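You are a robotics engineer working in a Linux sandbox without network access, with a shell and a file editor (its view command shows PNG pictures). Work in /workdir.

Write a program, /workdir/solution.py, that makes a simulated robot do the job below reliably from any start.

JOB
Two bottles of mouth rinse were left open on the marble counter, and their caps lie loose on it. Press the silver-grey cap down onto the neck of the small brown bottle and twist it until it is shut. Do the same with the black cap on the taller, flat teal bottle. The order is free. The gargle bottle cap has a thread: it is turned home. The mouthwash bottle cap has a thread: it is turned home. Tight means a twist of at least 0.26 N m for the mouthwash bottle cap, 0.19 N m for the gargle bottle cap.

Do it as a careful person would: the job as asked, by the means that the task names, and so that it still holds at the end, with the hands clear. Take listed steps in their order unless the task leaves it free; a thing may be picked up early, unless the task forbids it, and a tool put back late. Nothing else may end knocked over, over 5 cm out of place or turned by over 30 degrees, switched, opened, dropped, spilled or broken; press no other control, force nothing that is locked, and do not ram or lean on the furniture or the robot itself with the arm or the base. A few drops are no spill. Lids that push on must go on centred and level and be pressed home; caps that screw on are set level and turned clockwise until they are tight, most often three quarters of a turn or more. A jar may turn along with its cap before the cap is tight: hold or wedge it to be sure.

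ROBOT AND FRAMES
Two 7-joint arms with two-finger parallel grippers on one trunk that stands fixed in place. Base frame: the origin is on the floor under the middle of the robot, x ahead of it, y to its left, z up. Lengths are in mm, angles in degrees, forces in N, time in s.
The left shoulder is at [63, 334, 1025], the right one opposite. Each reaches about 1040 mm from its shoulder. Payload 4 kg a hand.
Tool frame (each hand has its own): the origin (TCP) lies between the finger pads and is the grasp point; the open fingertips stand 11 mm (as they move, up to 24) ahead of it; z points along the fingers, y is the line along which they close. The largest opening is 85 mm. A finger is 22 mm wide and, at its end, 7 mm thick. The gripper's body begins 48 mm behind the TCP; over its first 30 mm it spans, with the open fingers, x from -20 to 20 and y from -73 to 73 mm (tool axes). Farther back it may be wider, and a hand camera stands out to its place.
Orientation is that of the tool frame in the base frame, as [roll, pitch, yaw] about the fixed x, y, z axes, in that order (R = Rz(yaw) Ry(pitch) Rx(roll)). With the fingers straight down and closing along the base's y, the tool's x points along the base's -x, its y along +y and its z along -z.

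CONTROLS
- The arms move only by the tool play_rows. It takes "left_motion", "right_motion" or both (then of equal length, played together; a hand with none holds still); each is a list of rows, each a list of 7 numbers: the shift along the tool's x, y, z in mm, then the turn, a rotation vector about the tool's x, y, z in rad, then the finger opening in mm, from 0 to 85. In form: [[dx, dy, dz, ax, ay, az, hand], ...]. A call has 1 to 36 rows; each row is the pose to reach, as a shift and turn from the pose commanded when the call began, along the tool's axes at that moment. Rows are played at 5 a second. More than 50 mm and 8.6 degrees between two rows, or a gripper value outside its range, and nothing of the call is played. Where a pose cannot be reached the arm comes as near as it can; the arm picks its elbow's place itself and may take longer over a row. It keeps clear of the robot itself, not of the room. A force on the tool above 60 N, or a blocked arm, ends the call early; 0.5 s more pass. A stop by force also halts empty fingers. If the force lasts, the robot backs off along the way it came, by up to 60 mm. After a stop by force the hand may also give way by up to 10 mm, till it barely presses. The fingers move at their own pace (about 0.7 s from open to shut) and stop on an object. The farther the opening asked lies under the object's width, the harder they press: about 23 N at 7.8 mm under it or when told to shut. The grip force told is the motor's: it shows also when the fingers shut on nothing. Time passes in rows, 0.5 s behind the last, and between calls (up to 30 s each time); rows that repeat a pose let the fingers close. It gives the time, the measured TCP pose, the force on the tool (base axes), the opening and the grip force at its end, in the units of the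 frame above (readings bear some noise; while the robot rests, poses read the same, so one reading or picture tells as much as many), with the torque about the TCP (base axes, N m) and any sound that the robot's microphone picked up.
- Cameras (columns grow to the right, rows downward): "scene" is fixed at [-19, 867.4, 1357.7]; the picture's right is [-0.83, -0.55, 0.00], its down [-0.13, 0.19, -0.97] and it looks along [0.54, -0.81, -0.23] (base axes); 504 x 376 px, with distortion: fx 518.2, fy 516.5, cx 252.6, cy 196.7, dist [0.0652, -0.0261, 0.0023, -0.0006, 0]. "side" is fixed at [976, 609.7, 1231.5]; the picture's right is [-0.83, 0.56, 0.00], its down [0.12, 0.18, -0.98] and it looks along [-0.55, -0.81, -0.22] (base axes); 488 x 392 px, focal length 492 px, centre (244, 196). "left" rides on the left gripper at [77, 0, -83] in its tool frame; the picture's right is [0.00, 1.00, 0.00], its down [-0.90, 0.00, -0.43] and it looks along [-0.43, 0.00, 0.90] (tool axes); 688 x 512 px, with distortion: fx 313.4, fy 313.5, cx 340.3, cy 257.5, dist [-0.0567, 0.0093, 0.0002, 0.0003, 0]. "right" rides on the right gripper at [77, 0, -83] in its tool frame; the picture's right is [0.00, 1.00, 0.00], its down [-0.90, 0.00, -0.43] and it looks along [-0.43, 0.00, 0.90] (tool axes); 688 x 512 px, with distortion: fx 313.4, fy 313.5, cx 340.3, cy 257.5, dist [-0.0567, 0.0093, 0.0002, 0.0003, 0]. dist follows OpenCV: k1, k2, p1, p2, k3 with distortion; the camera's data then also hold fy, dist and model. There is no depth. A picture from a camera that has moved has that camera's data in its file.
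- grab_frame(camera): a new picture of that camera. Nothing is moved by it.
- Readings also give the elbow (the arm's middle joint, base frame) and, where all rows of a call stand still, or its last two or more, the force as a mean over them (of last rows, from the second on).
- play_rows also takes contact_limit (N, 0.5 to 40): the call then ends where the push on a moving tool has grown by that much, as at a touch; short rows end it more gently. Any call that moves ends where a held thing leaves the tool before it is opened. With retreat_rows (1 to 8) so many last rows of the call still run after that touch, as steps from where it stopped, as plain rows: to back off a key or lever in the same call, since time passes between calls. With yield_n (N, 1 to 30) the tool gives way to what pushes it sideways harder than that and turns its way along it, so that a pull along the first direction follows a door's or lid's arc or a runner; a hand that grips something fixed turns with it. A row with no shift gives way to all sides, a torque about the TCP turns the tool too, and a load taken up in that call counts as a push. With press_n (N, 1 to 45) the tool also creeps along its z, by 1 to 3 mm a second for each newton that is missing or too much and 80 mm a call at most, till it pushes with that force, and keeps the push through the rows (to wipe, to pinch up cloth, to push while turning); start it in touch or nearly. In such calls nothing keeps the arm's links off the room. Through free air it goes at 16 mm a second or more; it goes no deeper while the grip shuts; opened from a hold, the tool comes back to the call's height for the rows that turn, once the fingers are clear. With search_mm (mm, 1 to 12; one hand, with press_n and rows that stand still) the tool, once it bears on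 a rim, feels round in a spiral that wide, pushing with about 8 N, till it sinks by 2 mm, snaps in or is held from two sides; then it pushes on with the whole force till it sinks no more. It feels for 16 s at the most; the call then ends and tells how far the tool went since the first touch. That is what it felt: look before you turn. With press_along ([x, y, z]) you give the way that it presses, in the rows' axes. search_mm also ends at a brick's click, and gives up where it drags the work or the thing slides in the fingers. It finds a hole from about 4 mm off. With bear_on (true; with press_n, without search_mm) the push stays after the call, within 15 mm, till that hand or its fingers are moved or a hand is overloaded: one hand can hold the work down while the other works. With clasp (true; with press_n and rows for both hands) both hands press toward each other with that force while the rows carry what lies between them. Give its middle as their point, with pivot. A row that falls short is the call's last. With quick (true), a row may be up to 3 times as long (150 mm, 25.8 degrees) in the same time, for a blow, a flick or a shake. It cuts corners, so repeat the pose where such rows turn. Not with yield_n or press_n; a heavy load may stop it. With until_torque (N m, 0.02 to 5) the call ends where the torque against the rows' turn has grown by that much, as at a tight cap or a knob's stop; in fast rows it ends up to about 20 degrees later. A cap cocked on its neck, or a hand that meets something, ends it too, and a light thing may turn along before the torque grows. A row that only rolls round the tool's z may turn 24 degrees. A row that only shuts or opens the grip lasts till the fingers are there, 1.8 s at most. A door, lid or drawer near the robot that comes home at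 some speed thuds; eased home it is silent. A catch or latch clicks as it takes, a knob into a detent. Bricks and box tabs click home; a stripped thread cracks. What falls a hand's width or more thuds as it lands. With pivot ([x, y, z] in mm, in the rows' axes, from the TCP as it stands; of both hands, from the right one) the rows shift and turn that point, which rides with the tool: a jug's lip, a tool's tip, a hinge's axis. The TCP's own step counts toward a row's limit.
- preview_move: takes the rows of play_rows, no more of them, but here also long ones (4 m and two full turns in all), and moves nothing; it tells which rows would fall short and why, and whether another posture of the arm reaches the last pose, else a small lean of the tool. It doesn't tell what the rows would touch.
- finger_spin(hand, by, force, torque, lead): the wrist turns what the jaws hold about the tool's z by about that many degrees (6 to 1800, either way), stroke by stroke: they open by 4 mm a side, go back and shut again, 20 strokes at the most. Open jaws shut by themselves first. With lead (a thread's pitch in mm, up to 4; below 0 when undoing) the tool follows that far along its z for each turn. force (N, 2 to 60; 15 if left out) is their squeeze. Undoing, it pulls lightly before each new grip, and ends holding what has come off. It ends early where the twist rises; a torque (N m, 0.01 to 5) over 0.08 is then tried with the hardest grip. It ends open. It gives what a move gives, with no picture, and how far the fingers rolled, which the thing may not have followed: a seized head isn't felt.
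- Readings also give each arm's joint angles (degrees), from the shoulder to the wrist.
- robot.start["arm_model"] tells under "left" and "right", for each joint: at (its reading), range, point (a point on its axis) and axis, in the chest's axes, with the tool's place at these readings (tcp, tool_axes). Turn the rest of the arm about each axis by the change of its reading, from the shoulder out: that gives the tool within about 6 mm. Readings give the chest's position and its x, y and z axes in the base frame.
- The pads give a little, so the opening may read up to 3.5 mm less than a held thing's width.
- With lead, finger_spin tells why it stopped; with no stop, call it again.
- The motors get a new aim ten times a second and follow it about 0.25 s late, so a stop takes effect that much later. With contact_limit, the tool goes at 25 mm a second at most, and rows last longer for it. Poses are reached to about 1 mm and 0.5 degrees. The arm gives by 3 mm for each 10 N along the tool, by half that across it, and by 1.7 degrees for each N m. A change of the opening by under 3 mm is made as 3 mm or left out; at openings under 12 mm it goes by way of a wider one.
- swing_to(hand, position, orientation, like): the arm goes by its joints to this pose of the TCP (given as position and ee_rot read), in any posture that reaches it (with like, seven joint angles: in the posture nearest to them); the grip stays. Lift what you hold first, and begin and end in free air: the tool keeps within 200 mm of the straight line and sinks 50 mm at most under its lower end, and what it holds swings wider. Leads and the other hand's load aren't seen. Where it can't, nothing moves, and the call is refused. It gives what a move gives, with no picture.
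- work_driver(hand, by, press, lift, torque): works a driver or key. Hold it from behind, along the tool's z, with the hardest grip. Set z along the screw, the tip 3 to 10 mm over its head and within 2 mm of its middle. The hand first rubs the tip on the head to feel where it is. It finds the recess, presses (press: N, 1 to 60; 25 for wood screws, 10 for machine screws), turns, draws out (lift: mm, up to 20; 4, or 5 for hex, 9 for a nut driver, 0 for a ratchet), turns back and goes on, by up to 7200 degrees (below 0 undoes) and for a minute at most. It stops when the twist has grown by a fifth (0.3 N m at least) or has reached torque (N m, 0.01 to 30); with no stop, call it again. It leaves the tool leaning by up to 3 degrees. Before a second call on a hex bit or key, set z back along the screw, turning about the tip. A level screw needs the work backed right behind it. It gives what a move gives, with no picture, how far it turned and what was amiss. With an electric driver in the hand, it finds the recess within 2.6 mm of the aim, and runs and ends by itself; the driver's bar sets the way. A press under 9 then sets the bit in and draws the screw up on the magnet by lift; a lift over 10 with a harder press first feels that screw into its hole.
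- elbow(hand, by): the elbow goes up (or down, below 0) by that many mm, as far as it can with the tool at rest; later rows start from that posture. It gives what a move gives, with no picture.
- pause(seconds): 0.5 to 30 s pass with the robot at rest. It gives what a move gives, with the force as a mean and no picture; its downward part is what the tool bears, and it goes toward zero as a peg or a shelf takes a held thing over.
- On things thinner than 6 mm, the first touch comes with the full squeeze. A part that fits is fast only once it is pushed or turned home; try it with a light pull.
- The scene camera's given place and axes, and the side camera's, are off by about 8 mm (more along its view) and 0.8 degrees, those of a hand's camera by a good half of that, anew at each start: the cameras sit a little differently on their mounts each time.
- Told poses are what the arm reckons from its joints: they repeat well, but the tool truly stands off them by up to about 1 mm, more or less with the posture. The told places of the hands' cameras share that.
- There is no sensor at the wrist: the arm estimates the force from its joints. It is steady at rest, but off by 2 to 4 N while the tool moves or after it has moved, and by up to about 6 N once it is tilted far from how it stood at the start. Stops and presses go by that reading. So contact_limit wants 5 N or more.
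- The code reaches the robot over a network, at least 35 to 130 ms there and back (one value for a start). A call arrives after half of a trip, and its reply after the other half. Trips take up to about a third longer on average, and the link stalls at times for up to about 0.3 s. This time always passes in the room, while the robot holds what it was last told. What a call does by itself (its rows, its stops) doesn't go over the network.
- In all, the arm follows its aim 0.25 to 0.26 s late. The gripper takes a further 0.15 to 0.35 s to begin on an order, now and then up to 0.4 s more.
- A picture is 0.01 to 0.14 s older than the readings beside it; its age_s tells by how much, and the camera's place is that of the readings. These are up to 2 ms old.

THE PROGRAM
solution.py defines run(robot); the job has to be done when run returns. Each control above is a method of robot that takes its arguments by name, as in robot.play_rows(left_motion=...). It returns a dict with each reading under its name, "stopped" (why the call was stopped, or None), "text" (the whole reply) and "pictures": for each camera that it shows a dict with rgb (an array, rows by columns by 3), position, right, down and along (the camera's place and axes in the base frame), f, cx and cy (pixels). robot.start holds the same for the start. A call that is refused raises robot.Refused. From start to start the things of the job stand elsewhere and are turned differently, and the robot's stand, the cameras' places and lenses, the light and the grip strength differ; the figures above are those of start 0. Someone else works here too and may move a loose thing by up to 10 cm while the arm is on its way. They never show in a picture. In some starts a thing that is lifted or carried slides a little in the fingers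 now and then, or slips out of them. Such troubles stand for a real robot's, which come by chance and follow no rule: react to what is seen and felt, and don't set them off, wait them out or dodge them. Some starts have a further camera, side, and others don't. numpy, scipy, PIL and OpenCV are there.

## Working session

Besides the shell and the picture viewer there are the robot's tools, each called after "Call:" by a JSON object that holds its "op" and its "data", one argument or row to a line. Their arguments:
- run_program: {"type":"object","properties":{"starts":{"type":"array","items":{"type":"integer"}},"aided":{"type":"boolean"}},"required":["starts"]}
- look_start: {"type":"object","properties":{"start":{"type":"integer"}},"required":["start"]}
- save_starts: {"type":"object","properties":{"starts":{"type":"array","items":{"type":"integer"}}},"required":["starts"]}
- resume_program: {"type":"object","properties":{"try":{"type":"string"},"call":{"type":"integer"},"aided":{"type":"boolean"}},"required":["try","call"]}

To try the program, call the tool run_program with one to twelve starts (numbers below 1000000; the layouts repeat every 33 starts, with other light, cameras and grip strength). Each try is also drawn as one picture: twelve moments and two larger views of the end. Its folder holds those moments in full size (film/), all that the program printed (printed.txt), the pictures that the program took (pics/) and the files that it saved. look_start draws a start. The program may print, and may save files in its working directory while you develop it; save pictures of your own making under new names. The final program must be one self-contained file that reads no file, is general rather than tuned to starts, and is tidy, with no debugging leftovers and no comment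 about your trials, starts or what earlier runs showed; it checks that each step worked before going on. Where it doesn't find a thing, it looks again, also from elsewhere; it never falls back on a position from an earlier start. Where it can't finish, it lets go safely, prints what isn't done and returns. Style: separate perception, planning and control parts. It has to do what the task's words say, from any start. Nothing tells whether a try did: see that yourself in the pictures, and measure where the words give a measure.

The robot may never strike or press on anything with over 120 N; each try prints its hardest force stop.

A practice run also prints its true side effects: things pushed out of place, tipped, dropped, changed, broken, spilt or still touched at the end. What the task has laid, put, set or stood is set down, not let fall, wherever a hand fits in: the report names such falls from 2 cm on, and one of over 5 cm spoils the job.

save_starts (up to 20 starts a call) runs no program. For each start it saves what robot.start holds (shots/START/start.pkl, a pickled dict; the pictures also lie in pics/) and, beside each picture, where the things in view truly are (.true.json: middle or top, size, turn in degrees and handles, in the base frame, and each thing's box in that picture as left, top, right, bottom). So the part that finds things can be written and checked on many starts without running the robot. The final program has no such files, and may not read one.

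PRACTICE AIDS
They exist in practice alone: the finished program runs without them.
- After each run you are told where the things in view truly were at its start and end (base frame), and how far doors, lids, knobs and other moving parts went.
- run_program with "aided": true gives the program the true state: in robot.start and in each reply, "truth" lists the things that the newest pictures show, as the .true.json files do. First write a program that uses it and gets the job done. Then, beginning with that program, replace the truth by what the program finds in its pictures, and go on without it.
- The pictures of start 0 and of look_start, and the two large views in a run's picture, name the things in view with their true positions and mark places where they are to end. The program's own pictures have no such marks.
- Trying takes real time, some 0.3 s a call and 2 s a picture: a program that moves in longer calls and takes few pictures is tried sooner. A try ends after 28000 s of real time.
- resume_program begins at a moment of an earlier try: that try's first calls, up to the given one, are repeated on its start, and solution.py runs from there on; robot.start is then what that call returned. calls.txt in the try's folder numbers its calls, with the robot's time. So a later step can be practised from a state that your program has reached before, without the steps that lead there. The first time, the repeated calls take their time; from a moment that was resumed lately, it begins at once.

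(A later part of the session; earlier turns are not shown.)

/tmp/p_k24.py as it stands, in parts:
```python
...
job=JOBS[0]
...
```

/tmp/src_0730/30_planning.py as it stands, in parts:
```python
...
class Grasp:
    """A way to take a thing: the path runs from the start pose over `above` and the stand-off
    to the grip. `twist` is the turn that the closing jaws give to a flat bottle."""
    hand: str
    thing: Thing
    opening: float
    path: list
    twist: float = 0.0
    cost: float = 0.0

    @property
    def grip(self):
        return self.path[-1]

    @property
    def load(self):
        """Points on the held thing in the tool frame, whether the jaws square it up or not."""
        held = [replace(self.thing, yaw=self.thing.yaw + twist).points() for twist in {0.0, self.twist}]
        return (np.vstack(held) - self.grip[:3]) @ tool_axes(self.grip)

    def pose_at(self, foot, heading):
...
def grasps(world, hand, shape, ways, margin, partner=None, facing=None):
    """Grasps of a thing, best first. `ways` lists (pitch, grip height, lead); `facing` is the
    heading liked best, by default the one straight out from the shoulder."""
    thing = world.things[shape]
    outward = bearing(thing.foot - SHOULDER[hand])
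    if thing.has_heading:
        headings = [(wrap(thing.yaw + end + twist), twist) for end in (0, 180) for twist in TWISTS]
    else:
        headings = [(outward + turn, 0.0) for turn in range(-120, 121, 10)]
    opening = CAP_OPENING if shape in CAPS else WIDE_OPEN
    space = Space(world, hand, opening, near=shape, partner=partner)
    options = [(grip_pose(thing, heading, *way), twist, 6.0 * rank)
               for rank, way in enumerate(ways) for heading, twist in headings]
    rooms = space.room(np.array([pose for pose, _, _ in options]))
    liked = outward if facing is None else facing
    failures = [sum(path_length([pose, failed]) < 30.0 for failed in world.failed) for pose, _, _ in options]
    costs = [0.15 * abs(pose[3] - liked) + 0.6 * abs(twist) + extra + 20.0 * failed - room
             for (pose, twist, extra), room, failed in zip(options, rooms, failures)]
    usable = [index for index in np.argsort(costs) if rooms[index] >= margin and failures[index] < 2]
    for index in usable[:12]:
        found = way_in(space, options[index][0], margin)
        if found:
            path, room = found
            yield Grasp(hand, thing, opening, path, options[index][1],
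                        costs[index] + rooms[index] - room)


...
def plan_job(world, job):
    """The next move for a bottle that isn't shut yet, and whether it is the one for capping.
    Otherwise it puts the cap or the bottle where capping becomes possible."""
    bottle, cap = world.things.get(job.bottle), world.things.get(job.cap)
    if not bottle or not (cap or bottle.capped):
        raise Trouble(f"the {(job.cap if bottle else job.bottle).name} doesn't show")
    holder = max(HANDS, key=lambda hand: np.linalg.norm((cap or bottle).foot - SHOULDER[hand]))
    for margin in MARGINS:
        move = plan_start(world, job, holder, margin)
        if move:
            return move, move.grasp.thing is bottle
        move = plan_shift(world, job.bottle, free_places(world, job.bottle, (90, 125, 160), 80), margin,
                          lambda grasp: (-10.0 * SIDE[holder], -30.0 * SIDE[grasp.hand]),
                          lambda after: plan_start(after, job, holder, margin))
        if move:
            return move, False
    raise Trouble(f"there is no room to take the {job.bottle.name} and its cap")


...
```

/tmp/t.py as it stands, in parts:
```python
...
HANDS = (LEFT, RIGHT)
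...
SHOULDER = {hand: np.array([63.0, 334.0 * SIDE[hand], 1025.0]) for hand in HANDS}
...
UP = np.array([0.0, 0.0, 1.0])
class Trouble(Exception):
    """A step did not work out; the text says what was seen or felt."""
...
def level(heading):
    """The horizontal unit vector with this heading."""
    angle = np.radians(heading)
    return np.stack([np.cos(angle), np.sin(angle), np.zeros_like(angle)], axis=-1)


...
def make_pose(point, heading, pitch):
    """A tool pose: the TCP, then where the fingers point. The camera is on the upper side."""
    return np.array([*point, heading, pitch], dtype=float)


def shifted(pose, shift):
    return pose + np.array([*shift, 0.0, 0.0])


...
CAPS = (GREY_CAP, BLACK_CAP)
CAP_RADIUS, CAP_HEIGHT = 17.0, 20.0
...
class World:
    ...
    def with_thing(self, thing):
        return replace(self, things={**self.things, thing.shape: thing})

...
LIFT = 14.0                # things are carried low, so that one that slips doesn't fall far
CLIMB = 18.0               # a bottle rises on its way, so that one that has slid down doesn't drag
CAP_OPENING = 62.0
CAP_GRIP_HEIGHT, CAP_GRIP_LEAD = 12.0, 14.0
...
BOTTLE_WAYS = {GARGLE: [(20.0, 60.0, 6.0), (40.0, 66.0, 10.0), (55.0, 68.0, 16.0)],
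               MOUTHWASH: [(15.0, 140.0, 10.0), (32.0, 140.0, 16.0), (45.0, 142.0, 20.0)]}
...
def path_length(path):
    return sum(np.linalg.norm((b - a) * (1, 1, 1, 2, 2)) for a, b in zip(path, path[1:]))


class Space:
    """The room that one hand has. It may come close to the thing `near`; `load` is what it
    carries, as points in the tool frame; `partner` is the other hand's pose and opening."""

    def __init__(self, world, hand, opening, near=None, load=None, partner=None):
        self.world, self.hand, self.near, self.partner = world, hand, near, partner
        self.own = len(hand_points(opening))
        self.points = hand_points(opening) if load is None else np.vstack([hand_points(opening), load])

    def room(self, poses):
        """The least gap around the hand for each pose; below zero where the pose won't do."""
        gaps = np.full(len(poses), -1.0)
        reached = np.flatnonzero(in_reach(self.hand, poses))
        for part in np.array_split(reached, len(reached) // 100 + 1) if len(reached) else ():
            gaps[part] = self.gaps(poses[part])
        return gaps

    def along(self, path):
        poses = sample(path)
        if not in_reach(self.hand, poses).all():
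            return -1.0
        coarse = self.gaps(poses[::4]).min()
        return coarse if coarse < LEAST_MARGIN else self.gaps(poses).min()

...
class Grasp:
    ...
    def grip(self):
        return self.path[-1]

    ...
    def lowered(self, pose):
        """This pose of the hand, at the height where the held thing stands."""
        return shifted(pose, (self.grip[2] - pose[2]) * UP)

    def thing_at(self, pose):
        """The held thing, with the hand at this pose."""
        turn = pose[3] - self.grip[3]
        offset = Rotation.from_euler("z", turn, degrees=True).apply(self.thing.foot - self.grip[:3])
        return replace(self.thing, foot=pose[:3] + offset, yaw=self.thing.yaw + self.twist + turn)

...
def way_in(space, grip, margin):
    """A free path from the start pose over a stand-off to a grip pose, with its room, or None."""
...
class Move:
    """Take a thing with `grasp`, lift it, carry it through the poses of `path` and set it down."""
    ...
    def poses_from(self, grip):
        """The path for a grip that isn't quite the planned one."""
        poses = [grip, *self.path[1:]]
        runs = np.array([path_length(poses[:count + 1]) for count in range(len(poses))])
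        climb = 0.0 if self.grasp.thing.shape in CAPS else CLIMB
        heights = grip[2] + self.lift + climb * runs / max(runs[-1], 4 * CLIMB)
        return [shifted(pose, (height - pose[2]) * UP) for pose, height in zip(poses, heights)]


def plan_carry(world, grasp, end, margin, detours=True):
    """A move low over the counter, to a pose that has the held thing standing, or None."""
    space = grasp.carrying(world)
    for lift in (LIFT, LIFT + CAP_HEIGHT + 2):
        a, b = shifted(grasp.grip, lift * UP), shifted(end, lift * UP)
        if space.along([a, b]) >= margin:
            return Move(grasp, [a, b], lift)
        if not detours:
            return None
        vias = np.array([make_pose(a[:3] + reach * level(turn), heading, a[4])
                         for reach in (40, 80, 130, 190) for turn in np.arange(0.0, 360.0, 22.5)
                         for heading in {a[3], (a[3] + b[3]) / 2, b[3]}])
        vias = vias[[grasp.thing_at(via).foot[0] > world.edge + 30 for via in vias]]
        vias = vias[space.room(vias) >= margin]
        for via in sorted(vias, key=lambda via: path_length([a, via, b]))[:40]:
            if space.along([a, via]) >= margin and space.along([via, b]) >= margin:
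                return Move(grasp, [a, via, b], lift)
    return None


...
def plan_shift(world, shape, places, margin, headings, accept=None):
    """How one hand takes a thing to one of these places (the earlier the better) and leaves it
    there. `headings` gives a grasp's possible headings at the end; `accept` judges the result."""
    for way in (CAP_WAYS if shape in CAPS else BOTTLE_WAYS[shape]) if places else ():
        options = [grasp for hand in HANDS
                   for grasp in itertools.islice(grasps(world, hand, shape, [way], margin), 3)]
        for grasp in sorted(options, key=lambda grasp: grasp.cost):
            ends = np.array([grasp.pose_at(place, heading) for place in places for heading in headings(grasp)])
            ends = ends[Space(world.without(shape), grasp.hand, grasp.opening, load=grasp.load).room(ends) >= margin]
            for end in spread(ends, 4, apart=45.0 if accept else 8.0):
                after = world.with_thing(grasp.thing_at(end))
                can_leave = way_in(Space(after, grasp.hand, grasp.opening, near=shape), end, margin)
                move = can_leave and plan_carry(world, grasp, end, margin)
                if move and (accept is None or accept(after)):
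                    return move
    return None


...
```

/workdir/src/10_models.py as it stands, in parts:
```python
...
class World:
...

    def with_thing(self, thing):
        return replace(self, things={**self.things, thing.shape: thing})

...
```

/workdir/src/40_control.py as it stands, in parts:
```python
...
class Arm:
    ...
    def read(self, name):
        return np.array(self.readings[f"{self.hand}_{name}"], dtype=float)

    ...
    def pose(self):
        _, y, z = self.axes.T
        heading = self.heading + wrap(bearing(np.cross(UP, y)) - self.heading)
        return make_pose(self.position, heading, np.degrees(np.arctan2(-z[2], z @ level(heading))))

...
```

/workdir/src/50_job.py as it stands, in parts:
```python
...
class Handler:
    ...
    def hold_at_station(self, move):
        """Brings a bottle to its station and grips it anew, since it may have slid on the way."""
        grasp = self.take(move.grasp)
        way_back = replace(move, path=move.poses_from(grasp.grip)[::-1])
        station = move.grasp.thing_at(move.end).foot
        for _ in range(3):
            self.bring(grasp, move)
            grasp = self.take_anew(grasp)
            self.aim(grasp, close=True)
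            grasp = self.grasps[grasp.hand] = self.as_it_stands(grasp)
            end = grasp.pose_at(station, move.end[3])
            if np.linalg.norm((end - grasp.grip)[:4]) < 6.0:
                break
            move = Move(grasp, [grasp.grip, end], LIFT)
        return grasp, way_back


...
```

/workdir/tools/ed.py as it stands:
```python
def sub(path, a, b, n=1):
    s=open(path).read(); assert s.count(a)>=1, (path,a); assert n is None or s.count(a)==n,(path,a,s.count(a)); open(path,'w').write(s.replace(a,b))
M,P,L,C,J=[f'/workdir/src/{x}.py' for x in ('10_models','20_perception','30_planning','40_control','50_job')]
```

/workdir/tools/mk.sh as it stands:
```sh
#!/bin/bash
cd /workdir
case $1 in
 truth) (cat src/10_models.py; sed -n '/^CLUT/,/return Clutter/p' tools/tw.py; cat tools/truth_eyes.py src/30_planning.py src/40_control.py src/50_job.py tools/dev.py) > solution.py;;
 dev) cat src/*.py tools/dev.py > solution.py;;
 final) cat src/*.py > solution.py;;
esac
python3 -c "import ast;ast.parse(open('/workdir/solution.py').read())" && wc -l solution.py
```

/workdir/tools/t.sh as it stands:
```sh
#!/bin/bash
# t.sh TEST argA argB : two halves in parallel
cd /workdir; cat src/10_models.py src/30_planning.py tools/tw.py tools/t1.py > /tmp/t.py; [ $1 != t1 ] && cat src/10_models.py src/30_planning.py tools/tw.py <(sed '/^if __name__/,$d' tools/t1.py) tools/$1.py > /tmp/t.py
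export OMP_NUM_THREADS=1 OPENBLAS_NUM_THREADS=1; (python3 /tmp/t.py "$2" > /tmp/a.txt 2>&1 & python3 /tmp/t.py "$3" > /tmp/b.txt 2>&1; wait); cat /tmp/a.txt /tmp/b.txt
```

```bash
cd /workdir && kill -- -$(cat /tmp/bash_jobs.1000/03a905328987/pid); sleep 1; cat /tmp/a.txt /tmp/b.txt > /tmp/t2_before.txt; diff src/30_planning.py /tmp/src_0730/30_planning.py && python3 - <<'E'
exec(open('/workdir/tools/ed.py').read())
sub(L,"CLIMB = 18.0               # a bottle rises on its way, so that one that has slid down doesn't drag\n","")
sub(L,'''        poses = [grip, *self.path[1:]]
        runs = np.array([path_length(poses[:count + 1]) for count in range(len(poses))])
        climb = 0.0 if self.grasp.thing.shape in CAPS else CLIMB
        heights = grip[2] + self.lift + climb * runs / max(runs[-1], 4 * CLIMB)
        return [shifted(pose, (height - pose[2]) * UP) for pose, height in zip(poses, heights)]
''','''        return [shifted(pose, (grip[2] + self.lift - pose[2]) * UP) for pose in (grip, *self.path[1:])]
''')
sub(L,"    for lift in (LIFT, LIFT + CAP_HEIGHT + 2):\n","    for lift in (LIFT,):\n")
sub(L,'''class Space:
''','''def legs(start, end, length):
    """The poses that cut a straight way into legs of this length at the most."""
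    return np.linspace(start, end, int(path_length([start, end]) / length) + 2)[1:]


class Space:
''')
sub(L,'''    for way in (CAP_WAYS if shape in CAPS else BOTTLE_WAYS[shape]) if places else ():
''','''    refused = set()
    for way in (CAP_WAYS if shape in CAPS else BOTTLE_WAYS[shape]) if places else ():
''')
sub(L,'''                after = world.with_thing(grasp.thing_at(end))
                can_leave = way_in(Space(after, grasp.hand, grasp.opening, near=shape), end, margin)
                move = can_leave and plan_carry(world, grasp, end, margin)
                if move and (accept is None or accept(after)):
                    return move
''','''                left = grasp.thing_at(end)
                after, result = world.with_thing(left), (*np.round(left.foot), round(left.has_heading * left.yaw / 15))
                space = Space(after, grasp.hand, grasp.opening, near=shape)
                move = result not in refused and way_in(space, end, margin) and plan_carry(world, grasp, end, margin)
                if move and (accept is None or accept(after)):
                    return move
                if move:
                    refused.add(result)
''')
E
time timeout 560 tools/t.sh t2 'range(0,35)' 'range(35,70)' > /dev/null; cat /tmp/a.txt /tmp/b.txt > /tmp/t2_after.txt; diff <(sed -E 's/ [0-9]+s / /' /tmp/t2_before.txt) <(sed -E 's/ [0-9]+s / /' /tmp/t2_after.txt) | cut -c1-120; grep -E " [0-9]{2,}s " /tmp/t2_after.txt | cut -c1-120; pkill -f /tmp/t.py
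```

```text
41,42c41,42
< 40 L0 gargC[60. 90.] 620 gCl gl! mr mCr ml! R mr  
< 41 L1 moutC[  91. -267.] 570.0 gr! mCr mr!  
---
> 40 L0 gargC[60. 90.] 620 gCl gr! mr mCr ml! R mr  
> 41 L1 moutC[  91. -267.] 570.0 gr! ml!  
58c58
< 57 L17 garg[140. 103.] 620.0 gr gCr gr! R gl mCr ml!  
---
> 57 L17 garg[140. 103.] 620.0 gr gr gCr gr! R gl mCr ml!  
69c69
< 68 L8 gargC[131. 112.] 570.0 gr! ml ml! R ml  
---
> 68 L8 gargC[131. 112.] 570.0 gCl gr! ml ml! R ml  
5 L5 gargC[147. 190.] 620 85s gl gCl gr! R gr mCr ml!  
6 L6 moutC[  39. -158.] 570.0 11s gr! ml mCr ml! R ml  
14 L14 garg[137. 141.] 620 43s gr! mr mCr ml! R mr  
25 L5 mout[250. -85.] 620 10s gr! mCr ml!  
32 L12 mout[ 124. -132.] 570.0 53s gr! ml!  
37 L17 garg[146.  -7.] 620.0 11s gCl gr! mCr ml!  
39 L19 mout[124. -67.] 620 13s gr! ml mCr ml! R ml  
40 L0 gargC[60. 90.] 620 27s gCl gr! mr mCr ml! R mr  
41 L1 moutC[  91. -267.] 570.0 238s gr! ml!  
51 L11 garg[146. 181.] 520.0 32s gr! ml!  
57 L17 garg[140. 103.] 620.0 38s gr gr gCr gr! R gl mCr ml!  
real	9m20.005s
user	0m0.011s
sys	0m0.010s
```

```bash
cd /workdir; pgrep -af t.py; wc -l /tmp/t2_after.txt; grep -c FAIL /tmp/t2_after.txt; grep -n "lift" src/30_planning.py src/50_job.py; sed -n '/^def plan_carry/,/^def hover_pose/p' src/30_planning.py
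```

```text
69 /tmp/t2_after.txt
0
src/30_planning.py:250:    """Take a thing with `grasp`, lift it, carry it through the poses of `path` and set it down."""
src/30_planning.py:253:    lift: float
src/30_planning.py:257:        return shifted(self.path[-1], -self.lift * UP)
src/30_planning.py:261:        return [shifted(pose, (grip[2] + self.lift - pose[2]) * UP) for pose in (grip, *self.path[1:])]
src/30_planning.py:267:    for lift in (LIFT,):
src/30_planning.py:268:        a, b = shifted(grasp.grip, lift * UP), shifted(end, lift * UP)
src/30_planning.py:270:            return Move(grasp, [a, b], lift)
src/30_planning.py:280:                return Move(grasp, [a, via, b], lift)
src/30_planning.py:302:        lifted = shifted(grasp.grip, LIFT * UP)
src/30_planning.py:305:                         for heading in (hover[3], lifted[3])])
src/30_planning.py:308:        for via in sorted(vias, key=lambda via: path_length([lifted, via, hover]))[:16]:
src/30_planning.py:309:            if space.along([lifted, via]) >= margin and closing_in.along([via, hover]) >= margin:
src/30_planning.py:310:                return grasp, [lifted, via, hover]
src/50_job.py:257:    def lift_off(self):
src/50_job.py:297:            self.lift_off()
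def plan_carry(world, grasp, end, margin, detours=True):
    """A move low over the counter, to a pose that has the held thing standing, or None."""
    space = grasp.carrying(world)
    for lift in (LIFT,):
        a, b = shifted(grasp.grip, lift * UP), shifted(end, lift * UP)
        if space.along([a, b]) >= margin:
            return Move(grasp, [a, b], lift)
        if not detours:
            return None
        vias = np.array([make_pose(a[:3] + reach * level(turn), heading, a[4])
                         for reach in (40, 80, 130, 190) for turn in np.arange(0.0, 360.0, 22.5)
                         for heading in {a[3], (a[3] + b[3]) / 2, b[3]}])
        vias = vias[[grasp.thing_at(via).foot[0] > world.edge + 30 for via in vias]]
        vias = vias[space.room(vias) >= margin]
        for via in sorted(vias, key=lambda via: path_length([a, via, b]))[:40]:
            if space.along([a, via]) >= margin and space.along([via, b]) >= margin:
                return Move(grasp, [a, via, b], lift)
    return None


def hover_pose(bottle, heading):
```

```bash
cd /workdir && python3 - <<'E'
exec(open('/workdir/tools/ed.py').read())
sub(L,'''    path: list
    lift: float

    @property
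    def end(self):
        return shifted(self.path[-1], -self.lift * UP)
''','''    path: list

    @property
    def end(self):
        return self.grasp.lowered(self.path[-1])
''')
sub(L,"(grip[2] + self.lift - pose[2])","(grip[2] + LIFT - pose[2])")
s=open(L).read(); a=s.index("    for lift in (LIFT,):"); b=s.index("def hover_pose")
s=s[:a]+'''    a, b = shifted(grasp.grip, LIFT * UP), shifted(end, LIFT * UP)
    if space.along([a, b]) >= margin:
        return Move(grasp, [a, b])
    if not detours:
        return None
    vias = np.array([make_pose(a[:3] + reach * level(turn), heading, a[4])
                     for reach in (40, 80, 130, 190) for turn in np.arange(0.0, 360.0, 22.5)
                     for heading in {a[3], (a[3] + b[3]) / 2, b[3]}])
    vias = vias[[grasp.thing_at(via).foot[0] > world.edge + 30 for via in vias]]
    vias = vias[space.room(vias) >= margin]
    for via in sorted(vias, key=lambda via: path_length([a, via, b]))[:40]:
        if space.along([a, via]) >= margin and space.along([via, b]) >= margin:
            return Move(grasp, [a, via, b])
    return None


'''+s[b:]
open(L,'w').write(s)
sub(J,"Move(grasp, [grasp.grip, end], LIFT)","Move(grasp, [grasp.grip, end])")
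sub(M,'''    def with_thing(self, thing):''','''    def thing(self, shape):
        if shape not in self.things:
            raise Trouble(f"the {shape.name} doesn't show")
        return self.things[shape]

    def with_thing(self, thing):''')
sub(L,'''    thing = world.things[shape]
    outward''','''    thing = world.thing(shape)
    outward''')
sub(L,'''    bottle, cap = world.things.get(job.bottle), world.things.get(job.cap)
    if not bottle or not (cap or bottle.capped):
        raise Trouble(f"the {(job.cap if bottle else job.bottle).name} doesn't show")
    holder = max(HANDS, key=lambda hand: np.linalg.norm((cap or bottle).foot - SHOULDER[hand]))
''','''    bottle = world.thing(job.bottle)
    cap = bottle.seated_cap if bottle.capped else world.thing(job.cap)
    holder = max(HANDS, key=lambda hand: np.linalg.norm(cap.foot - SHOULDER[hand]))
''')
E
grep -n "world.things\[" src/*.py; tools/mk.sh dev; (timeout 1500 tools/t.sh t2 'range(69,70)' 'range(0,0)' > /tmp/t69.txt 2>&1 &) ; grep -n "heard\|>>>" runs/030_start{66,76,83,71}/log.txt | cut -c1-200 | head -30
```

```text
src/30_planning.py:296:    hover = hover_pose(world.things[job.bottle], hold[3])
src/30_planning.py:314:    bottle = world.things[job.bottle]
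src/30_planning.py:410:    return sorted(places, key=lambda place: np.linalg.norm(place - world.things[shape].foot))
src/30_planning.py:475:    cap = world.things[shape]
src/50_job.py:91:        return replace(grasp, thing=self.world.things[grasp.thing.shape], path=[pose], twist=0.0)
src/50_job.py:178:        cap = self.world.things[move.grasp.thing.shape]
1941 solution.py
runs/030_start66/log.txt:124:>>> the gargle bottle cap is tight: it has borne a twist of 0.58 N m
runs/030_start66/log.txt:353:>>> the mouthwash bottle cap is tight: it has borne a twist of 0.47 N m
runs/030_start76/log.txt:136:>>> the gargle bottle cap is tight: it has borne a twist of 0.41 N m
runs/030_start76/log.txt:278:>>> the mouthwash bottle cap is tight: it has borne a twist of 0.46 N m
runs/030_start83/log.txt:210:>>> the gargle bottle cap is tight: it has borne a twist of 0.41 N m
runs/030_start83/log.txt:314:>>> the right hand was stopped in row 6 (right hand): the held thing left the tool; the commanded pose is now the measured one; letting go and looking again
runs/030_start83/log.txt:467:>>> the mouthwash bottle cap is tight: it has borne a twist of 0.48 N m
runs/030_start71/log.txt:121:>>> the gargle bottle cap is tight: it has borne a twist of 0.65 N m
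runs/030_start71/log.txt:318:>>> the mouthwash bottle cap is tight: it has borne a twist of 0.49 N m
```

Call:
{"op": "run_program", "data": {
  "starts": [99,135,103,104,109,146,114,116,117,118],
  "aided": true
}}

```text
start 99: the program ran to its end; ended at 1203 s after 745 calls; force stops 0; side effects: none; picture: runs/034_start99/film.png
truly, at the start (base frame, mm): gargle bottle middle [781.0, 68.0, 904.0], turned 112.0 degrees; mouthwash bottle middle [781.0, -56.0, 945.0], turned -97.0 degrees; gargle bottle cap middle [710.0, 170.0, 860.0], turned 180.0 degrees
truly, at the end (base frame, mm): gargle bottle middle [781.0, 68.0, 904.0], turned 112.0 degrees; mouthwash bottle middle [789.0, -48.0, 945.0], turned -107.0 degrees; developer bottle pump middle [745.0, -415.0, 1044.0], slid to -0.0 (shut 0.0, open 12.0); developer bottle middle [750.0, -415.0, 934.0], turned -90.0 degrees; gargling cup middle [740.0, -575.0, 895.0], turned 180.0 degrees
truly, parts that move: developer bottle pump slides from 0 (shut) to 12 (open) mm: -0 at the start, -0 to -0 on the way, -0 at the end; roller case button slides from 0 (shut) to 2 (open) mm: -0 at the start, -0 to -0 on the way, -0 at the end; roller case lid turns from 0 (shut) to 100 (open) degrees: -0 at the start, -0 to -0 on the way, -0 at the end; wax warmer dial turns from 0 (shut) to 180 (open) degrees: 0 at the start, 0 to 0 on the way, 0 at the end; towel warmer button slides from 0 (shut) to 2 (open) mm: -0 at the start, -0 to -0 on the way, -0 at the end; straightener arm turns from 0 (shut) to 9 (open) degrees: 9 at the start, 9 to 9 on the way, 9 at the end; facial steamer switch turns from -7 (shut) to 7 (open) degrees: -7 at the start, -7 to -7 on the way, -7 at the end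; kettle lid turns from 0 (shut) to 82 (open) degrees: -0 at the start, -0 to -0 on the way, -0 at the end
the left hand was stopped in row 9 (left hand): the held thing left the tool; the commanded pose is now the measured one; letting go and looking again
the gargle bottle cap is tight: it has borne a twist of 0.36 N m
the mouthwash bottle cap is tight: it has borne a twist of 0.45 N m

start 135: the program ran to its end; ended at 1483 s after 998 calls; force stops 0; side effects: none; picture: runs/034_start135/film.png
truly, at the start (base frame, mm): gargle bottle middle [787.0, 106.0, 904.0], turned 69.0 degrees; mouthwash bottle middle [773.0, -53.0, 945.0], turned 105.0 degrees; gargle bottle cap middle [660.0, 170.0, 860.0], turned 180.0 degrees; mouthwash bottle cap middle [650.0, -170.0, 860.0], turned 180.0 degrees; heated roller middle [750.0, 225.0, 881.0], turned 180.0 degrees
truly, at the end (base frame, mm): gargle bottle middle [788.0, 103.0, 904.0], turned 63.0 degrees; mouthwash bottle middle [772.0, -54.0, 945.0], turned 98.0 degrees; developer bottle pump middle [695.0, -415.0, 1044.0], slid to -0.0 (shut 0.0, open 12.0); developer bottle middle [700.0, -415.0, 934.0], turned -90.0 degrees; gargling cup middle [690.0, -575.0, 895.0], turned 180.0 degrees; face towel middle [712.0, 403.0, 853.0], its own corners [[613.0, 506.0, 853.0], [607.0, 309.0, 853.0], [806.0, 302.0, 853.0], [812.0, 500.0, 853.0]], 100% lying open
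truly, parts that move: developer bottle pump slides from 0 (shut) to 12 (open) mm: -0 at the start, -0 to -0 on the way, -0 at the end; roller case button slides from 0 (shut) to 2 (open) mm: -0 at the start, -0 to -0 on the way, -0 at the end; roller case lid turns from 0 (shut) to 100 (open) degrees: -0 at the start, -0 to -0 on the way, -0 at the end; facial steamer switch turns from -7 (shut) to 7 (open) degrees: -7 at the start, -7 to -7 on the way, -7 at the end; wax warmer dial turns from 0 (shut) to 180 (open) degrees: 0 at the start, 0 to 0 on the way, 0 at the end; straightener arm turns from 0 (shut) to 9 (open) degrees: 9 at the start, 9 to 9 on the way, 9 at the end; straightener heat switch slides from 0 (shut) to 20 (open) mm: 0 at the start, 0 to 0 on the way, 0 at the end; kettle lid turns from 0 (shut) to 82 (open) degrees: -0 at the start, -0 to -0 on the way, -0 at the end
the gargle bottle cap turns freely; setting it on anew
the gargle bottle cap turns freely; setting it on anew
the gargle bottle cap doesn't get tight; letting go and looking again
the gargle bottle cap turns freely; setting it on anew
the gargle bottle cap turns freely; setting it on anew
the gargle bottle cap doesn't get tight; letting go and looking again
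the mouthwash bottle cap is tight: it has borne a twist of 0.48 N m
the gargle bottle cap doesn't show; letting go and looking again
the gargle bottle cap doesn't show; letting go and looking again
the gargle bottle cap doesn't show; letting go and looking again
the gargle bottle cap doesn't show; letting go and looking again
not done: the gargle bottle cap isn't tight on its bottle

start 103: the program ran to its end; ended at 779 s after 499 calls; force stops 0; side effects: none; picture: runs/034_start103/film.png
truly, at the start (base frame, mm): gargle bottle middle [763.0, 73.0, 904.0], turned -46.0 degrees; mouthwash bottle middle [762.0, -49.0, 945.0], turned 124.0 degrees; gargle bottle cap middle [660.0, 170.0, 860.0], turned 180.0 degrees
truly, at the end (base frame, mm): gargle bottle middle [764.0, 72.0, 904.0], turned -49.0 degrees; mouthwash bottle middle [760.0, -49.0, 945.0], turned 125.0 degrees; developer bottle pump middle [695.0, -415.0, 1044.0], slid to -0.0 (shut 0.0, open 12.0); developer bottle middle [700.0, -415.0, 934.0], turned -90.0 degrees; gargling cup middle [690.0, -575.0, 895.0], turned 180.0 degrees; face towel middle [712.0, 403.0, 853.0], its own corners [[613.0, 506.0, 853.0], [607.0, 309.0, 853.0], [806.0, 302.0, 853.0], [812.0, 500.0, 853.0]], 100% lying open
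truly, parts that move: developer bottle pump slides from 0 (shut) to 12 (open) mm: -0 at the start, -0 to -0 on the way, -0 at the end; roller case button slides from 0 (shut) to 2 (open) mm: -0 at the start, -0 to -0 on the way, -0 at the end; roller case lid turns from 0 (shut) to 100 (open) degrees: -0 at the start, -0 to -0 on the way, -0 at the end; facial steamer switch turns from -7 (shut) to 7 (open) degrees: -7 at the start, -7 to -7 on the way, -7 at the end; wax warmer dial turns from 0 (shut) to 180 (open) degrees: 0 at the start, 0 to 0 on the way, 0 at the end; towel warmer button slides from 0 (shut) to 2 (open) mm: -0 at the start, -0 to -0 on the way, -0 at the end; straightener arm turns from 0 (shut) to 9 (open) degrees: 9 at the start, 9 to 9 on the way, 9 at the end; straightener heat switch slides from 0 (shut) to 20 (open) mm: 0 at the start, 0 to 0 on the way, 0 at the end
the gargle bottle cap is tight: it has borne a twist of 0.53 N m
the mouthwash bottle cap is tight: it has borne a twist of 0.48 N m

start 104: the program ran to its end; ended at 649 s after 428 calls; force stops 0; side effects: none; picture: runs/034_start104/film.png
truly, at the start (base frame, mm): gargle bottle middle [766.0, 103.0, 904.0], turned 7.0 degrees; mouthwash bottle middle [816.0, -85.0, 945.0], turned 151.0 degrees; gargle bottle cap middle [710.0, 170.0, 860.0], turned 180.0 degrees
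truly, at the end (base frame, mm): gargle bottle middle [762.0, 98.0, 904.0], turned 2.0 degrees; mouthwash bottle middle [815.0, -83.0, 945.0], turned 151.0 degrees; developer bottle pump middle [745.0, -415.0, 1044.0], slid to -0.0 (shut 0.0, open 12.0); developer bottle middle [750.0, -415.0, 934.0], turned -90.0 degrees; gargling cup middle [740.0, -575.0, 895.0], turned 180.0 degrees
truly, parts that move: developer bottle pump slides from 0 (shut) to 12 (open) mm: -0 at the start, -0 to -0 on the way, -0 at the end; roller case button slides from 0 (shut) to 2 (open) mm: -0 at the start, -0 to -0 on the way, -0 at the end; roller case lid turns from 0 (shut) to 100 (open) degrees: -0 at the start, -0 to -0 on the way, -0 at the end; wax warmer dial turns from 0 (shut) to 180 (open) degrees: 0 at the start, 0 to 0 on the way, 0 at the end; straightener arm turns from 0 (shut) to 9 (open) degrees: 9 at the start, 9 to 9 on the way, 9 at the end; facial steamer switch turns from -7 (shut) to 7 (open) degrees: -7 at the start, -7 to -7 on the way, -7 at the end; kettle lid turns from 0 (shut) to 82 (open) degrees: -0 at the start, -0 to -0 on the way, -0 at the end; straightener heat switch slides from 0 (shut) to 20 (open) mm: 0 at the start, 0 to 0 on the way, 0 at the end
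the gargle bottle cap is tight: it has borne a twist of 0.41 N m
the gargle bottle isn't where it was; letting go and looking again
the mouthwash bottle cap is tight: it has borne a twist of 0.47 N m

start 109: the program ran to its end; ended at 741 s after 438 calls; force stops 0; side effects: none; picture: runs/034_start109/film.png
truly, at the start (base frame, mm): gargle bottle middle [767.0, 98.0, 904.0], turned 168.0 degrees; mouthwash bottle middle [716.0, -35.0, 945.0], turned -62.0 degrees
truly, at the end (base frame, mm): gargle bottle middle [751.0, 163.0, 904.0], turned 175.0 degrees; mouthwash bottle middle [716.0, -38.0, 945.0], turned -64.0 degrees; developer bottle pump middle [695.0, -415.0, 1044.0], slid to -0.0 (shut 0.0, open 12.0); developer bottle middle [700.0, -415.0, 934.0], turned -90.0 degrees; gargling cup middle [690.0, -575.0, 895.0], turned 180.0 degrees; face towel middle [712.0, 403.0, 853.0], its own corners [[613.0, 506.0, 853.0], [607.0, 309.0, 853.0], [806.0, 302.0, 853.0], [812.0, 500.0, 853.0]], 100% lying open
truly, parts that move: developer bottle pump slides from 0 (shut) to 12 (open) mm: -0 at the start, -0 to -0 on the way, -0 at the end; roller case button slides from 0 (shut) to 2 (open) mm: -0 at the start, -0 to -0 on the way, -0 at the end; roller case lid turns from 0 (shut) to 100 (open) degrees: -0 at the start, -0 to -0 on the way, -0 at the end; facial steamer switch turns from -7 (shut) to 7 (open) degrees: -7 at the start, -7 to -7 on the way, -7 at the end; wax warmer dial turns from 0 (shut) to 180 (open) degrees: 0 at the start, 0 to 0 on the way, 0 at the end; towel warmer button slides from 0 (shut) to 2 (open) mm: -0 at the start, -0 to -0 on the way, -0 at the end; straightener arm turns from 0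 (shut) to 9 (open) degrees: 9 at the start, 9 to 9 on the way, 9 at the end; straightener heat switch slides from 0 (shut) to 20 (open) mm: 0 at the start, 0 to 0 on the way, 0 at the end
the gargle bottle isn't where it was; letting go and looking again
the gargle bottle isn't where it was; letting go and looking again
the mouthwash bottle cap is tight: it has borne a twist of 0.46 N m
the gargle bottle cap is tight: it has borne a twist of 0.42 N m

start 146: the program ran to its end; ended at 706 s after 375 calls; force stops 0; side effects: none; picture: runs/034_start146/film.png
truly, at the start (base frame, mm): gargle bottle middle [815.0, 71.0, 904.0], turned -70.0 degrees; mouthwash bottle middle [786.0, -118.0, 945.0], turned 67.0 degrees
truly, at the end (base frame, mm): gargle bottle middle [772.0, -3.0, 904.0], turned -74.0 degrees; mouthwash bottle middle [786.0, -118.0, 945.0], turned 67.0 degrees; developer bottle pump middle [745.0, -415.0, 1044.0], slid to -0.0 (shut 0.0, open 12.0); developer bottle middle [750.0, -415.0, 934.0], turned -90.0 degrees; gargling cup middle [740.0, -575.0, 895.0], turned 180.0 degrees
truly, parts that move: developer bottle pump slides from 0 (shut) to 12 (open) mm: -0 at the start, -0 to -0 on the way, -0 at the end; roller case button slides from 0 (shut) to 2 (open) mm: -0 at the start, -0 to -0 on the way, -0 at the end; roller case lid turns from 0 (shut) to 100 (open) degrees: -0 at the start, -0 to -0 on the way, -0 at the end; wax warmer dial turns from 0 (shut) to 180 (open) degrees: 0 at the start, 0 to 0 on the way, 0 at the end; straightener arm turns from 0 (shut) to 9 (open) degrees: 9 at the start, 9 to 9 on the way, 9 at the end; facial steamer switch turns from -7 (shut) to 7 (open) degrees: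 -7 at the start, -7 to -7 on the way, -7 at the end; kettle lid turns from 0 (shut) to 82 (open) degrees: -0 at the start, -0 to -0 on the way, -0 at the end; straightener heat switch slides from 0 (shut) to 20 (open) mm: 0 at the start, 0 to 0 on the way, 0 at the end
the gargle bottle isn't where it was; letting go and looking again
the gargle bottle cap is tight: it has borne a twist of 0.58 N m
there is no room to take the mouthwash bottle and its cap; letting go and looking again
there is no room to take the mouthwash bottle and its cap; letting go and looking again
there is no room to take the mouthwash bottle and its cap; letting go and looking again
there is no room to take the mouthwash bottle and its cap; letting go and looking again
there is no room to take the mouthwash bottle and its cap; letting go and looking again
there is no room to take the mouthwash bottle and its cap; letting go and looking again
not done: the mouthwash bottle cap isn't tight on its bottle

start 114: the program ran to its end; ended at 716 s after 456 calls; force stops 0; side effects: none; picture: runs/034_start114/film.png
truly, at the start (base frame, mm): gargle bottle middle [724.0, 61.0, 904.0], turned 158.0 degrees; mouthwash bottle middle [767.0, -118.0, 945.0], turned -65.0 degrees; gargle bottle cap middle [660.0, 120.0, 860.0], turned 180.0 degrees; heated roller middle [750.0, 175.0, 881.0], turned 180.0 degrees; face towel middle [712.0, 353.0, 853.0], its own corners [[613.0, 456.0, 853.0], [607.0, 259.0, 853.0], [806.0, 252.0, 853.0], [812.0, 450.0, 853.0]], 100% lying open
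truly, at the end (base frame, mm): gargle bottle middle [783.0, 26.0, 904.0], turned 163.0 degrees; mouthwash bottle middle [766.0, -118.0, 945.0], turned -44.0 degrees; developer bottle pump middle [694.0, -465.0, 1044.0], slid to -0.0 (shut 0.0, open 12.0); developer bottle middle [700.0, -465.0, 934.0], turned -90.0 degrees; gargling cup middle [690.0, -625.0, 895.0], turned 180.0 degrees
truly, parts that move: developer bottle pump slides from 0 (shut) to 12 (open) mm: -0 at the start, -0 to -0 on the way, -0 at the end; roller case button slides from 0 (shut) to 2 (open) mm: -0 at the start, -0 to -0 on the way, -0 at the end; roller case lid turns from 0 (shut) to 100 (open) degrees: -0 at the start, -0 to -0 on the way, -0 at the end; wax warmer dial turns from 0 (shut) to 180 (open) degrees: 0 at the start, 0 to 0 on the way, 0 at the end; towel warmer button slides from 0 (shut) to 2 (open) mm: -0 at the start, -0 to -0 on the way, -0 at the end; straightener arm turns from 0 (shut) to 9 (open) degrees: 9 at the start, 9 to 9 on the way, 9 at the end; facial steamer switch turns from -7 (shut) to 7 (open) degrees: -7 at the start, -7 to -7 on the way, -7 at the end; straightener heat switch slides from 0 (shut) to 20 (open) mm: 0 at the start, 0 to 0 on the way, 0 at the end
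the gargle bottle isn't where it was; letting go and looking again
the gargle bottle cap is tight: it has borne a twist of 0.47 N m
the mouthwash bottle cap is tight: it has borne a twist of 0.47 N m

start 116: the program ran to its end; ended at 1419 s after 867 calls; force stops 0; side effects: none; picture: runs/034_start116/film.png
truly, at the start (base frame, mm): gargle bottle middle [810.0, 64.0, 904.0], turned 102.0 degrees; mouthwash bottle middle [769.0, -140.0, 945.0], turned 142.0 degrees; mouthwash bottle cap middle [700.0, -220.0, 860.0], turned 180.0 degrees; developer bottle pump middle [745.0, -465.0, 1044.0], slid to -0.0 (shut 0.0, open 12.0)
truly, at the end (base frame, mm): gargle bottle middle [860.0, 122.0, 904.0], turned 112.0 degrees; mouthwash bottle middle [770.0, -142.0, 945.0], turned 142.0 degrees; developer bottle pump middle [745.0, -465.0, 1044.0], slid to -0.0 (shut 0.0, open 12.0); developer bottle middle [750.0, -465.0, 934.0], turned -90.0 degrees
truly, parts that move: developer bottle pump slides from 0 (shut) to 12 (open) mm: -0 at the start, -0 to -0 on the way, -0 at the end; roller case button slides from 0 (shut) to 2 (open) mm: -0 at the start, -0 to -0 on the way, -0 at the end; roller case lid turns from 0 (shut) to 100 (open) degrees: -0 at the start, -0 to -0 on the way, -0 at the end; wax warmer dial turns from 0 (shut) to 180 (open) degrees: 0 at the start, 0 to 0 on the way, 0 at the end; straightener arm turns from 0 (shut) to 9 (open) degrees: 9 at the start, 9 to 9 on the way, 9 at the end; facial steamer switch turns from -7 (shut) to 7 (open) degrees: -7 at the start, -7 to -7 on the way, -7 at the end; straightener heat switch slides from 0 (shut) to 20 (open) mm: 0 at the start, 0 to 0 on the way, 0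 at the end; kettle lid turns from 0 (shut) to 82 (open) degrees: -0 at the start, -0 to -0 on the way, -0 at the end
the gargle bottle isn't where it was; letting go and looking again
the gargle bottle isn't where it was; letting go and looking again
the mouthwash bottle cap is tight: it has borne a twist of 0.48 N m
the gargle bottle isn't where it was; letting go and looking again
the gargle bottle cap is tight: it has borne a twist of 0.41 N m
the fingers shut to 46 mm, which isn't the gargle bottle; letting go and looking again

start 117: the program ran to its end; ended at 913 s after 573 calls; force stops 0; side effects: none; picture: runs/034_start117/film.png
truly, at the start (base frame, mm): gargle bottle middle [766.0, 66.0, 904.0], turned -73.0 degrees; mouthwash bottle middle [762.0, -38.0, 945.0], turned 120.0 degrees; mouthwash bottle cap middle [650.0, -170.0, 860.0], turned 180.0 degrees; developer bottle pump middle [695.0, -415.0, 1044.0], slid to -0.0 (shut 0.0, open 12.0); developer bottle middle [700.0, -415.0, 934.0], turned -90.0 degrees
truly, at the end (base frame, mm): gargle bottle middle [679.0, 50.0, 904.0], turned -78.0 degrees; mouthwash bottle middle [762.0, -39.0, 945.0], turned 120.0 degrees; developer bottle pump middle [695.0, -415.0, 1044.0], slid to -0.0 (shut 0.0, open 12.0); developer bottle middle [700.0, -415.0, 934.0], turned -90.0 degrees; gargling cup middle [690.0, -575.0, 895.0], turned 180.0 degrees; face towel middle [712.0, 403.0, 853.0], its own corners [[613.0, 506.0, 853.0], [607.0, 309.0, 853.0], [806.0, 302.0, 853.0], [812.0, 500.0, 853.0]], 100% lying open
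truly, parts that move: developer bottle pump slides from 0 (shut) to 12 (open) mm: -0 at the start, -0 to -0 on the way, -0 at the end; roller case button slides from 0 (shut) to 2 (open) mm: -0 at the start, -0 to -0 on the way, -0 at the end; roller case lid turns from 0 (shut) to 100 (open) degrees: -0 at the start, -0 to -0 on the way, -0 at the end; facial steamer switch turns from -7 (shut) to 7 (open) degrees: -7 at the start, -7 to -7 on the way, -7 at the end; wax warmer dial turns from 0 (shut) to 180 (open) degrees: 0 at the start, 0 to 0 on the way, 0 at the end; towel warmer button slides from 0 (shut) to 2 (open) mm: -0 at the start, -0 to -0 on the way, -0 at the end; straightener arm turns from 0 (shut) to 9 (open) degrees: 9 at the start, 9 to 9 on the way, 9 at the end; kettle switch turns from 0 (shut) to 14 (open) degrees: 0 at the start, 0 to 0 on the way, 0 at the end
the gargle bottle isn't where it was; letting go and looking again
the gargle bottle cap is tight: it has borne a twist of 0.58 N m
the mouthwash bottle cap is tight: it has borne a twist of 0.45 N m

start 118: the program ran to its end; ended at 703 s after 443 calls; force stops 0; side effects: none; picture: runs/034_start118/film.png
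truly, at the start (base frame, mm): gargle bottle middle [799.0, 125.0, 904.0], turned 123.0 degrees; mouthwash bottle middle [814.0, -49.0, 945.0], turned -174.0 degrees; gargle bottle cap middle [710.0, 170.0, 860.0], turned 180.0 degrees
truly, at the end (base frame, mm): gargle bottle middle [778.0, 112.0, 904.0], turned 123.0 degrees; mouthwash bottle middle [816.0, -49.0, 945.0], turned -175.0 degrees; developer bottle pump middle [745.0, -415.0, 1044.0], slid to -0.0 (shut 0.0, open 12.0); developer bottle middle [750.0, -415.0, 934.0], turned -90.0 degrees; gargling cup middle [740.0, -575.0, 895.0], turned 180.0 degrees
truly, parts that move: developer bottle pump slides from 0 (shut) to 12 (open) mm: -0 at the start, -0 to -0 on the way, -0 at the end; roller case button slides from 0 (shut) to 2 (open) mm: -0 at the start, -0 to -0 on the way, -0 at the end; roller case lid turns from 0 (shut) to 100 (open) degrees: -0 at the start, -0 to -0 on the way, -0 at the end; wax warmer dial turns from 0 (shut) to 180 (open) degrees: 0 at the start, 0 to 0 on the way, 0 at the end; straightener arm turns from 0 (shut) to 9 (open) degrees: 9 at the start, 9 to 9 on the way, 9 at the end; facial steamer switch turns from -7 (shut) to 7 (open) degrees: -7 at the start, -7 to -7 on the way, -7 at the end; straightener heat switch slides from 0 (shut) to 20 (open) mm: 0 at the start, 0 to 0 on the way, 0 at the end; nail care drawer slides from 0 (shut) to 320 (open) mm: 0 at the start, 0 to 0 on the way, 0 at the end
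the gargle bottle cap is tight: it has borne a twist of 0.59 N m
the mouthwash bottle cap is tight: it has borne a twist of 0.47 N m
```

```bash
cd /workdir; cat /tmp/t69.txt; grep -n '>>>\|world\|heard\|held_cap' runs/034_start135/log.txt | cut -c1-220 | head -50; echo; grep -n '>>>\|world' runs/034_start146/log.txt | cut -c1-200 | head
```

```text
69 L9 moutC[  99. -250.] 570.0 528s gr! ml!  
17:    world 850.3 570.0 g[787.1 105.8]0 gC[660.  170.2]0 m[772.2 -53.2]-76 mC[ 649.8 -169. ]0
101:    held_cap (array([645. ,  81.6, 980.1]), array([  0.2,   0. , -26.3]))
105:    held_cap (array([644.2,  79.2, 980.7]), array([  0.3,   0.1, -26.1]))
166:>>> the gargle bottle cap turns freely; setting it on anew
169:    held_cap (array([645.2,  81.2, 981.6]), array([  0.4,   0.1, -24.5]))
173:    held_cap (array([645.9,  80.5, 981.4]), array([  0.3,   0. , -24.7]))
234:>>> the gargle bottle cap turns freely; setting it on anew
237:    held_cap (array([644.2,  81. , 980.5]), array([ -0.4,  -0.1, -25.8]))
241:    held_cap (array([641.5,  79.6, 980.5]), array([ -0.8,  -0.1, -25.9]))
300:>>> the gargle bottle cap doesn't get tight; letting go and looking again
329:    world 849.6 570.0 g+[643.   80.8]-1 m[771.5 -53.3]-76 mC[ 649. -169.]0
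435:>>> the gargle bottle cap turns freely; setting it on anew
438:    held_cap (array([647.3,  95.8, 978.7]), array([ -0.8,  -0.7, -26.9]))
442:    held_cap (array([650.1,  97.9, 980.3]), array([ -0.5,  -0.4, -26.3]))
503:>>> the gargle bottle cap turns freely; setting it on anew
506:    held_cap (array([648.1,  96.8, 981.9]), array([  0. ,   0. , -24.2]))
510:    held_cap (array([645.8,  94.7, 978.8]), array([ -0.8,  -0.7, -25.5]))
569:>>> the gargle bottle cap doesn't get tight; letting go and looking again
598:    world 849.1 570.0 g[649.  104.2]3 m[771.9 -53.4]-75 mC[ 649.5 -169.2]0
680:    held_cap (array([ 615.8,  -61.4, 1062.6]), array([  0.1,  -0.1, -26.1]))
721:>>> the mouthwash bottle cap is tight: it has borne a twist of 0.48 N m
775:    world 849.5 570.0 g[649.2 104.5]3 m+[772.  -53.7]-83
776:>>> the gargle bottle cap doesn't show; letting go and looking again
793:    world 849.5 570.0 g[648.6 104.2]3 m+[771.2 -53.8]-83
794:>>> the gargle bottle cap doesn't show; letting go and looking again
811:    world 849.5 570.0 g[649.2 104.2]3 m+[772.  -53.9]-83
812:>>> the gargle bottle cap doesn't show; letting go and looking again
830:    world 849.5 570.0 g[648.5 104. ]3 m+[771.2 -53.8]-83
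831:>>> the gargle bottle cap doesn't show; letting go and looking again
848:    world 849.5 570.0 g[649.2 104.5]3 m+[772.2 -54. ]-83
908:    world 849.1 570.0 g[788.8 102.1]-0 m+[771.8 -54. ]-83
909:>>> not done: the gargle bottle cap isn't tight on its bottle

17:    world 848.7 620.0 g[815.3  71.5]0 gC[710.  169.8]0 m[ 785.8 -117.9]66 mC[ 700.2 -169.8]0
35:>>> the gargle bottle isn't where it was; letting go and looking again
58:    world 848.7 620.0 g[772.2  -3. ]0 gC[710.  169.8]0 m[ 785.8 -117.5]66 mC[ 700.2 -169.5]0
174:>>> the gargle bottle cap is tight: it has borne a twist of 0.58 N m
214:    world 849.5 620.0 g+[772.7  -3.5]0 m[ 785.8 -117.6]66 mC[ 700.5 -169.5]0
215:>>> there is no room to take the mouthwash bottle and its cap; letting go and looking again
232:    world 849.5 620.0 g+[772.8  -2.8]0 m[ 785.8 -117.9]66 mC[ 700.2 -169.8]0
233:>>> there is no room to take the mouthwash bottle and its cap; letting go and looking again
250:    world 849.5 620.0 g+[772.8  -3.4]0 m[ 785.8 -117.8]66 mC[ 700.2 -169.5]0
251:>>> there is no room to take the mouthwash bottle and its cap; letting go and looking again
```

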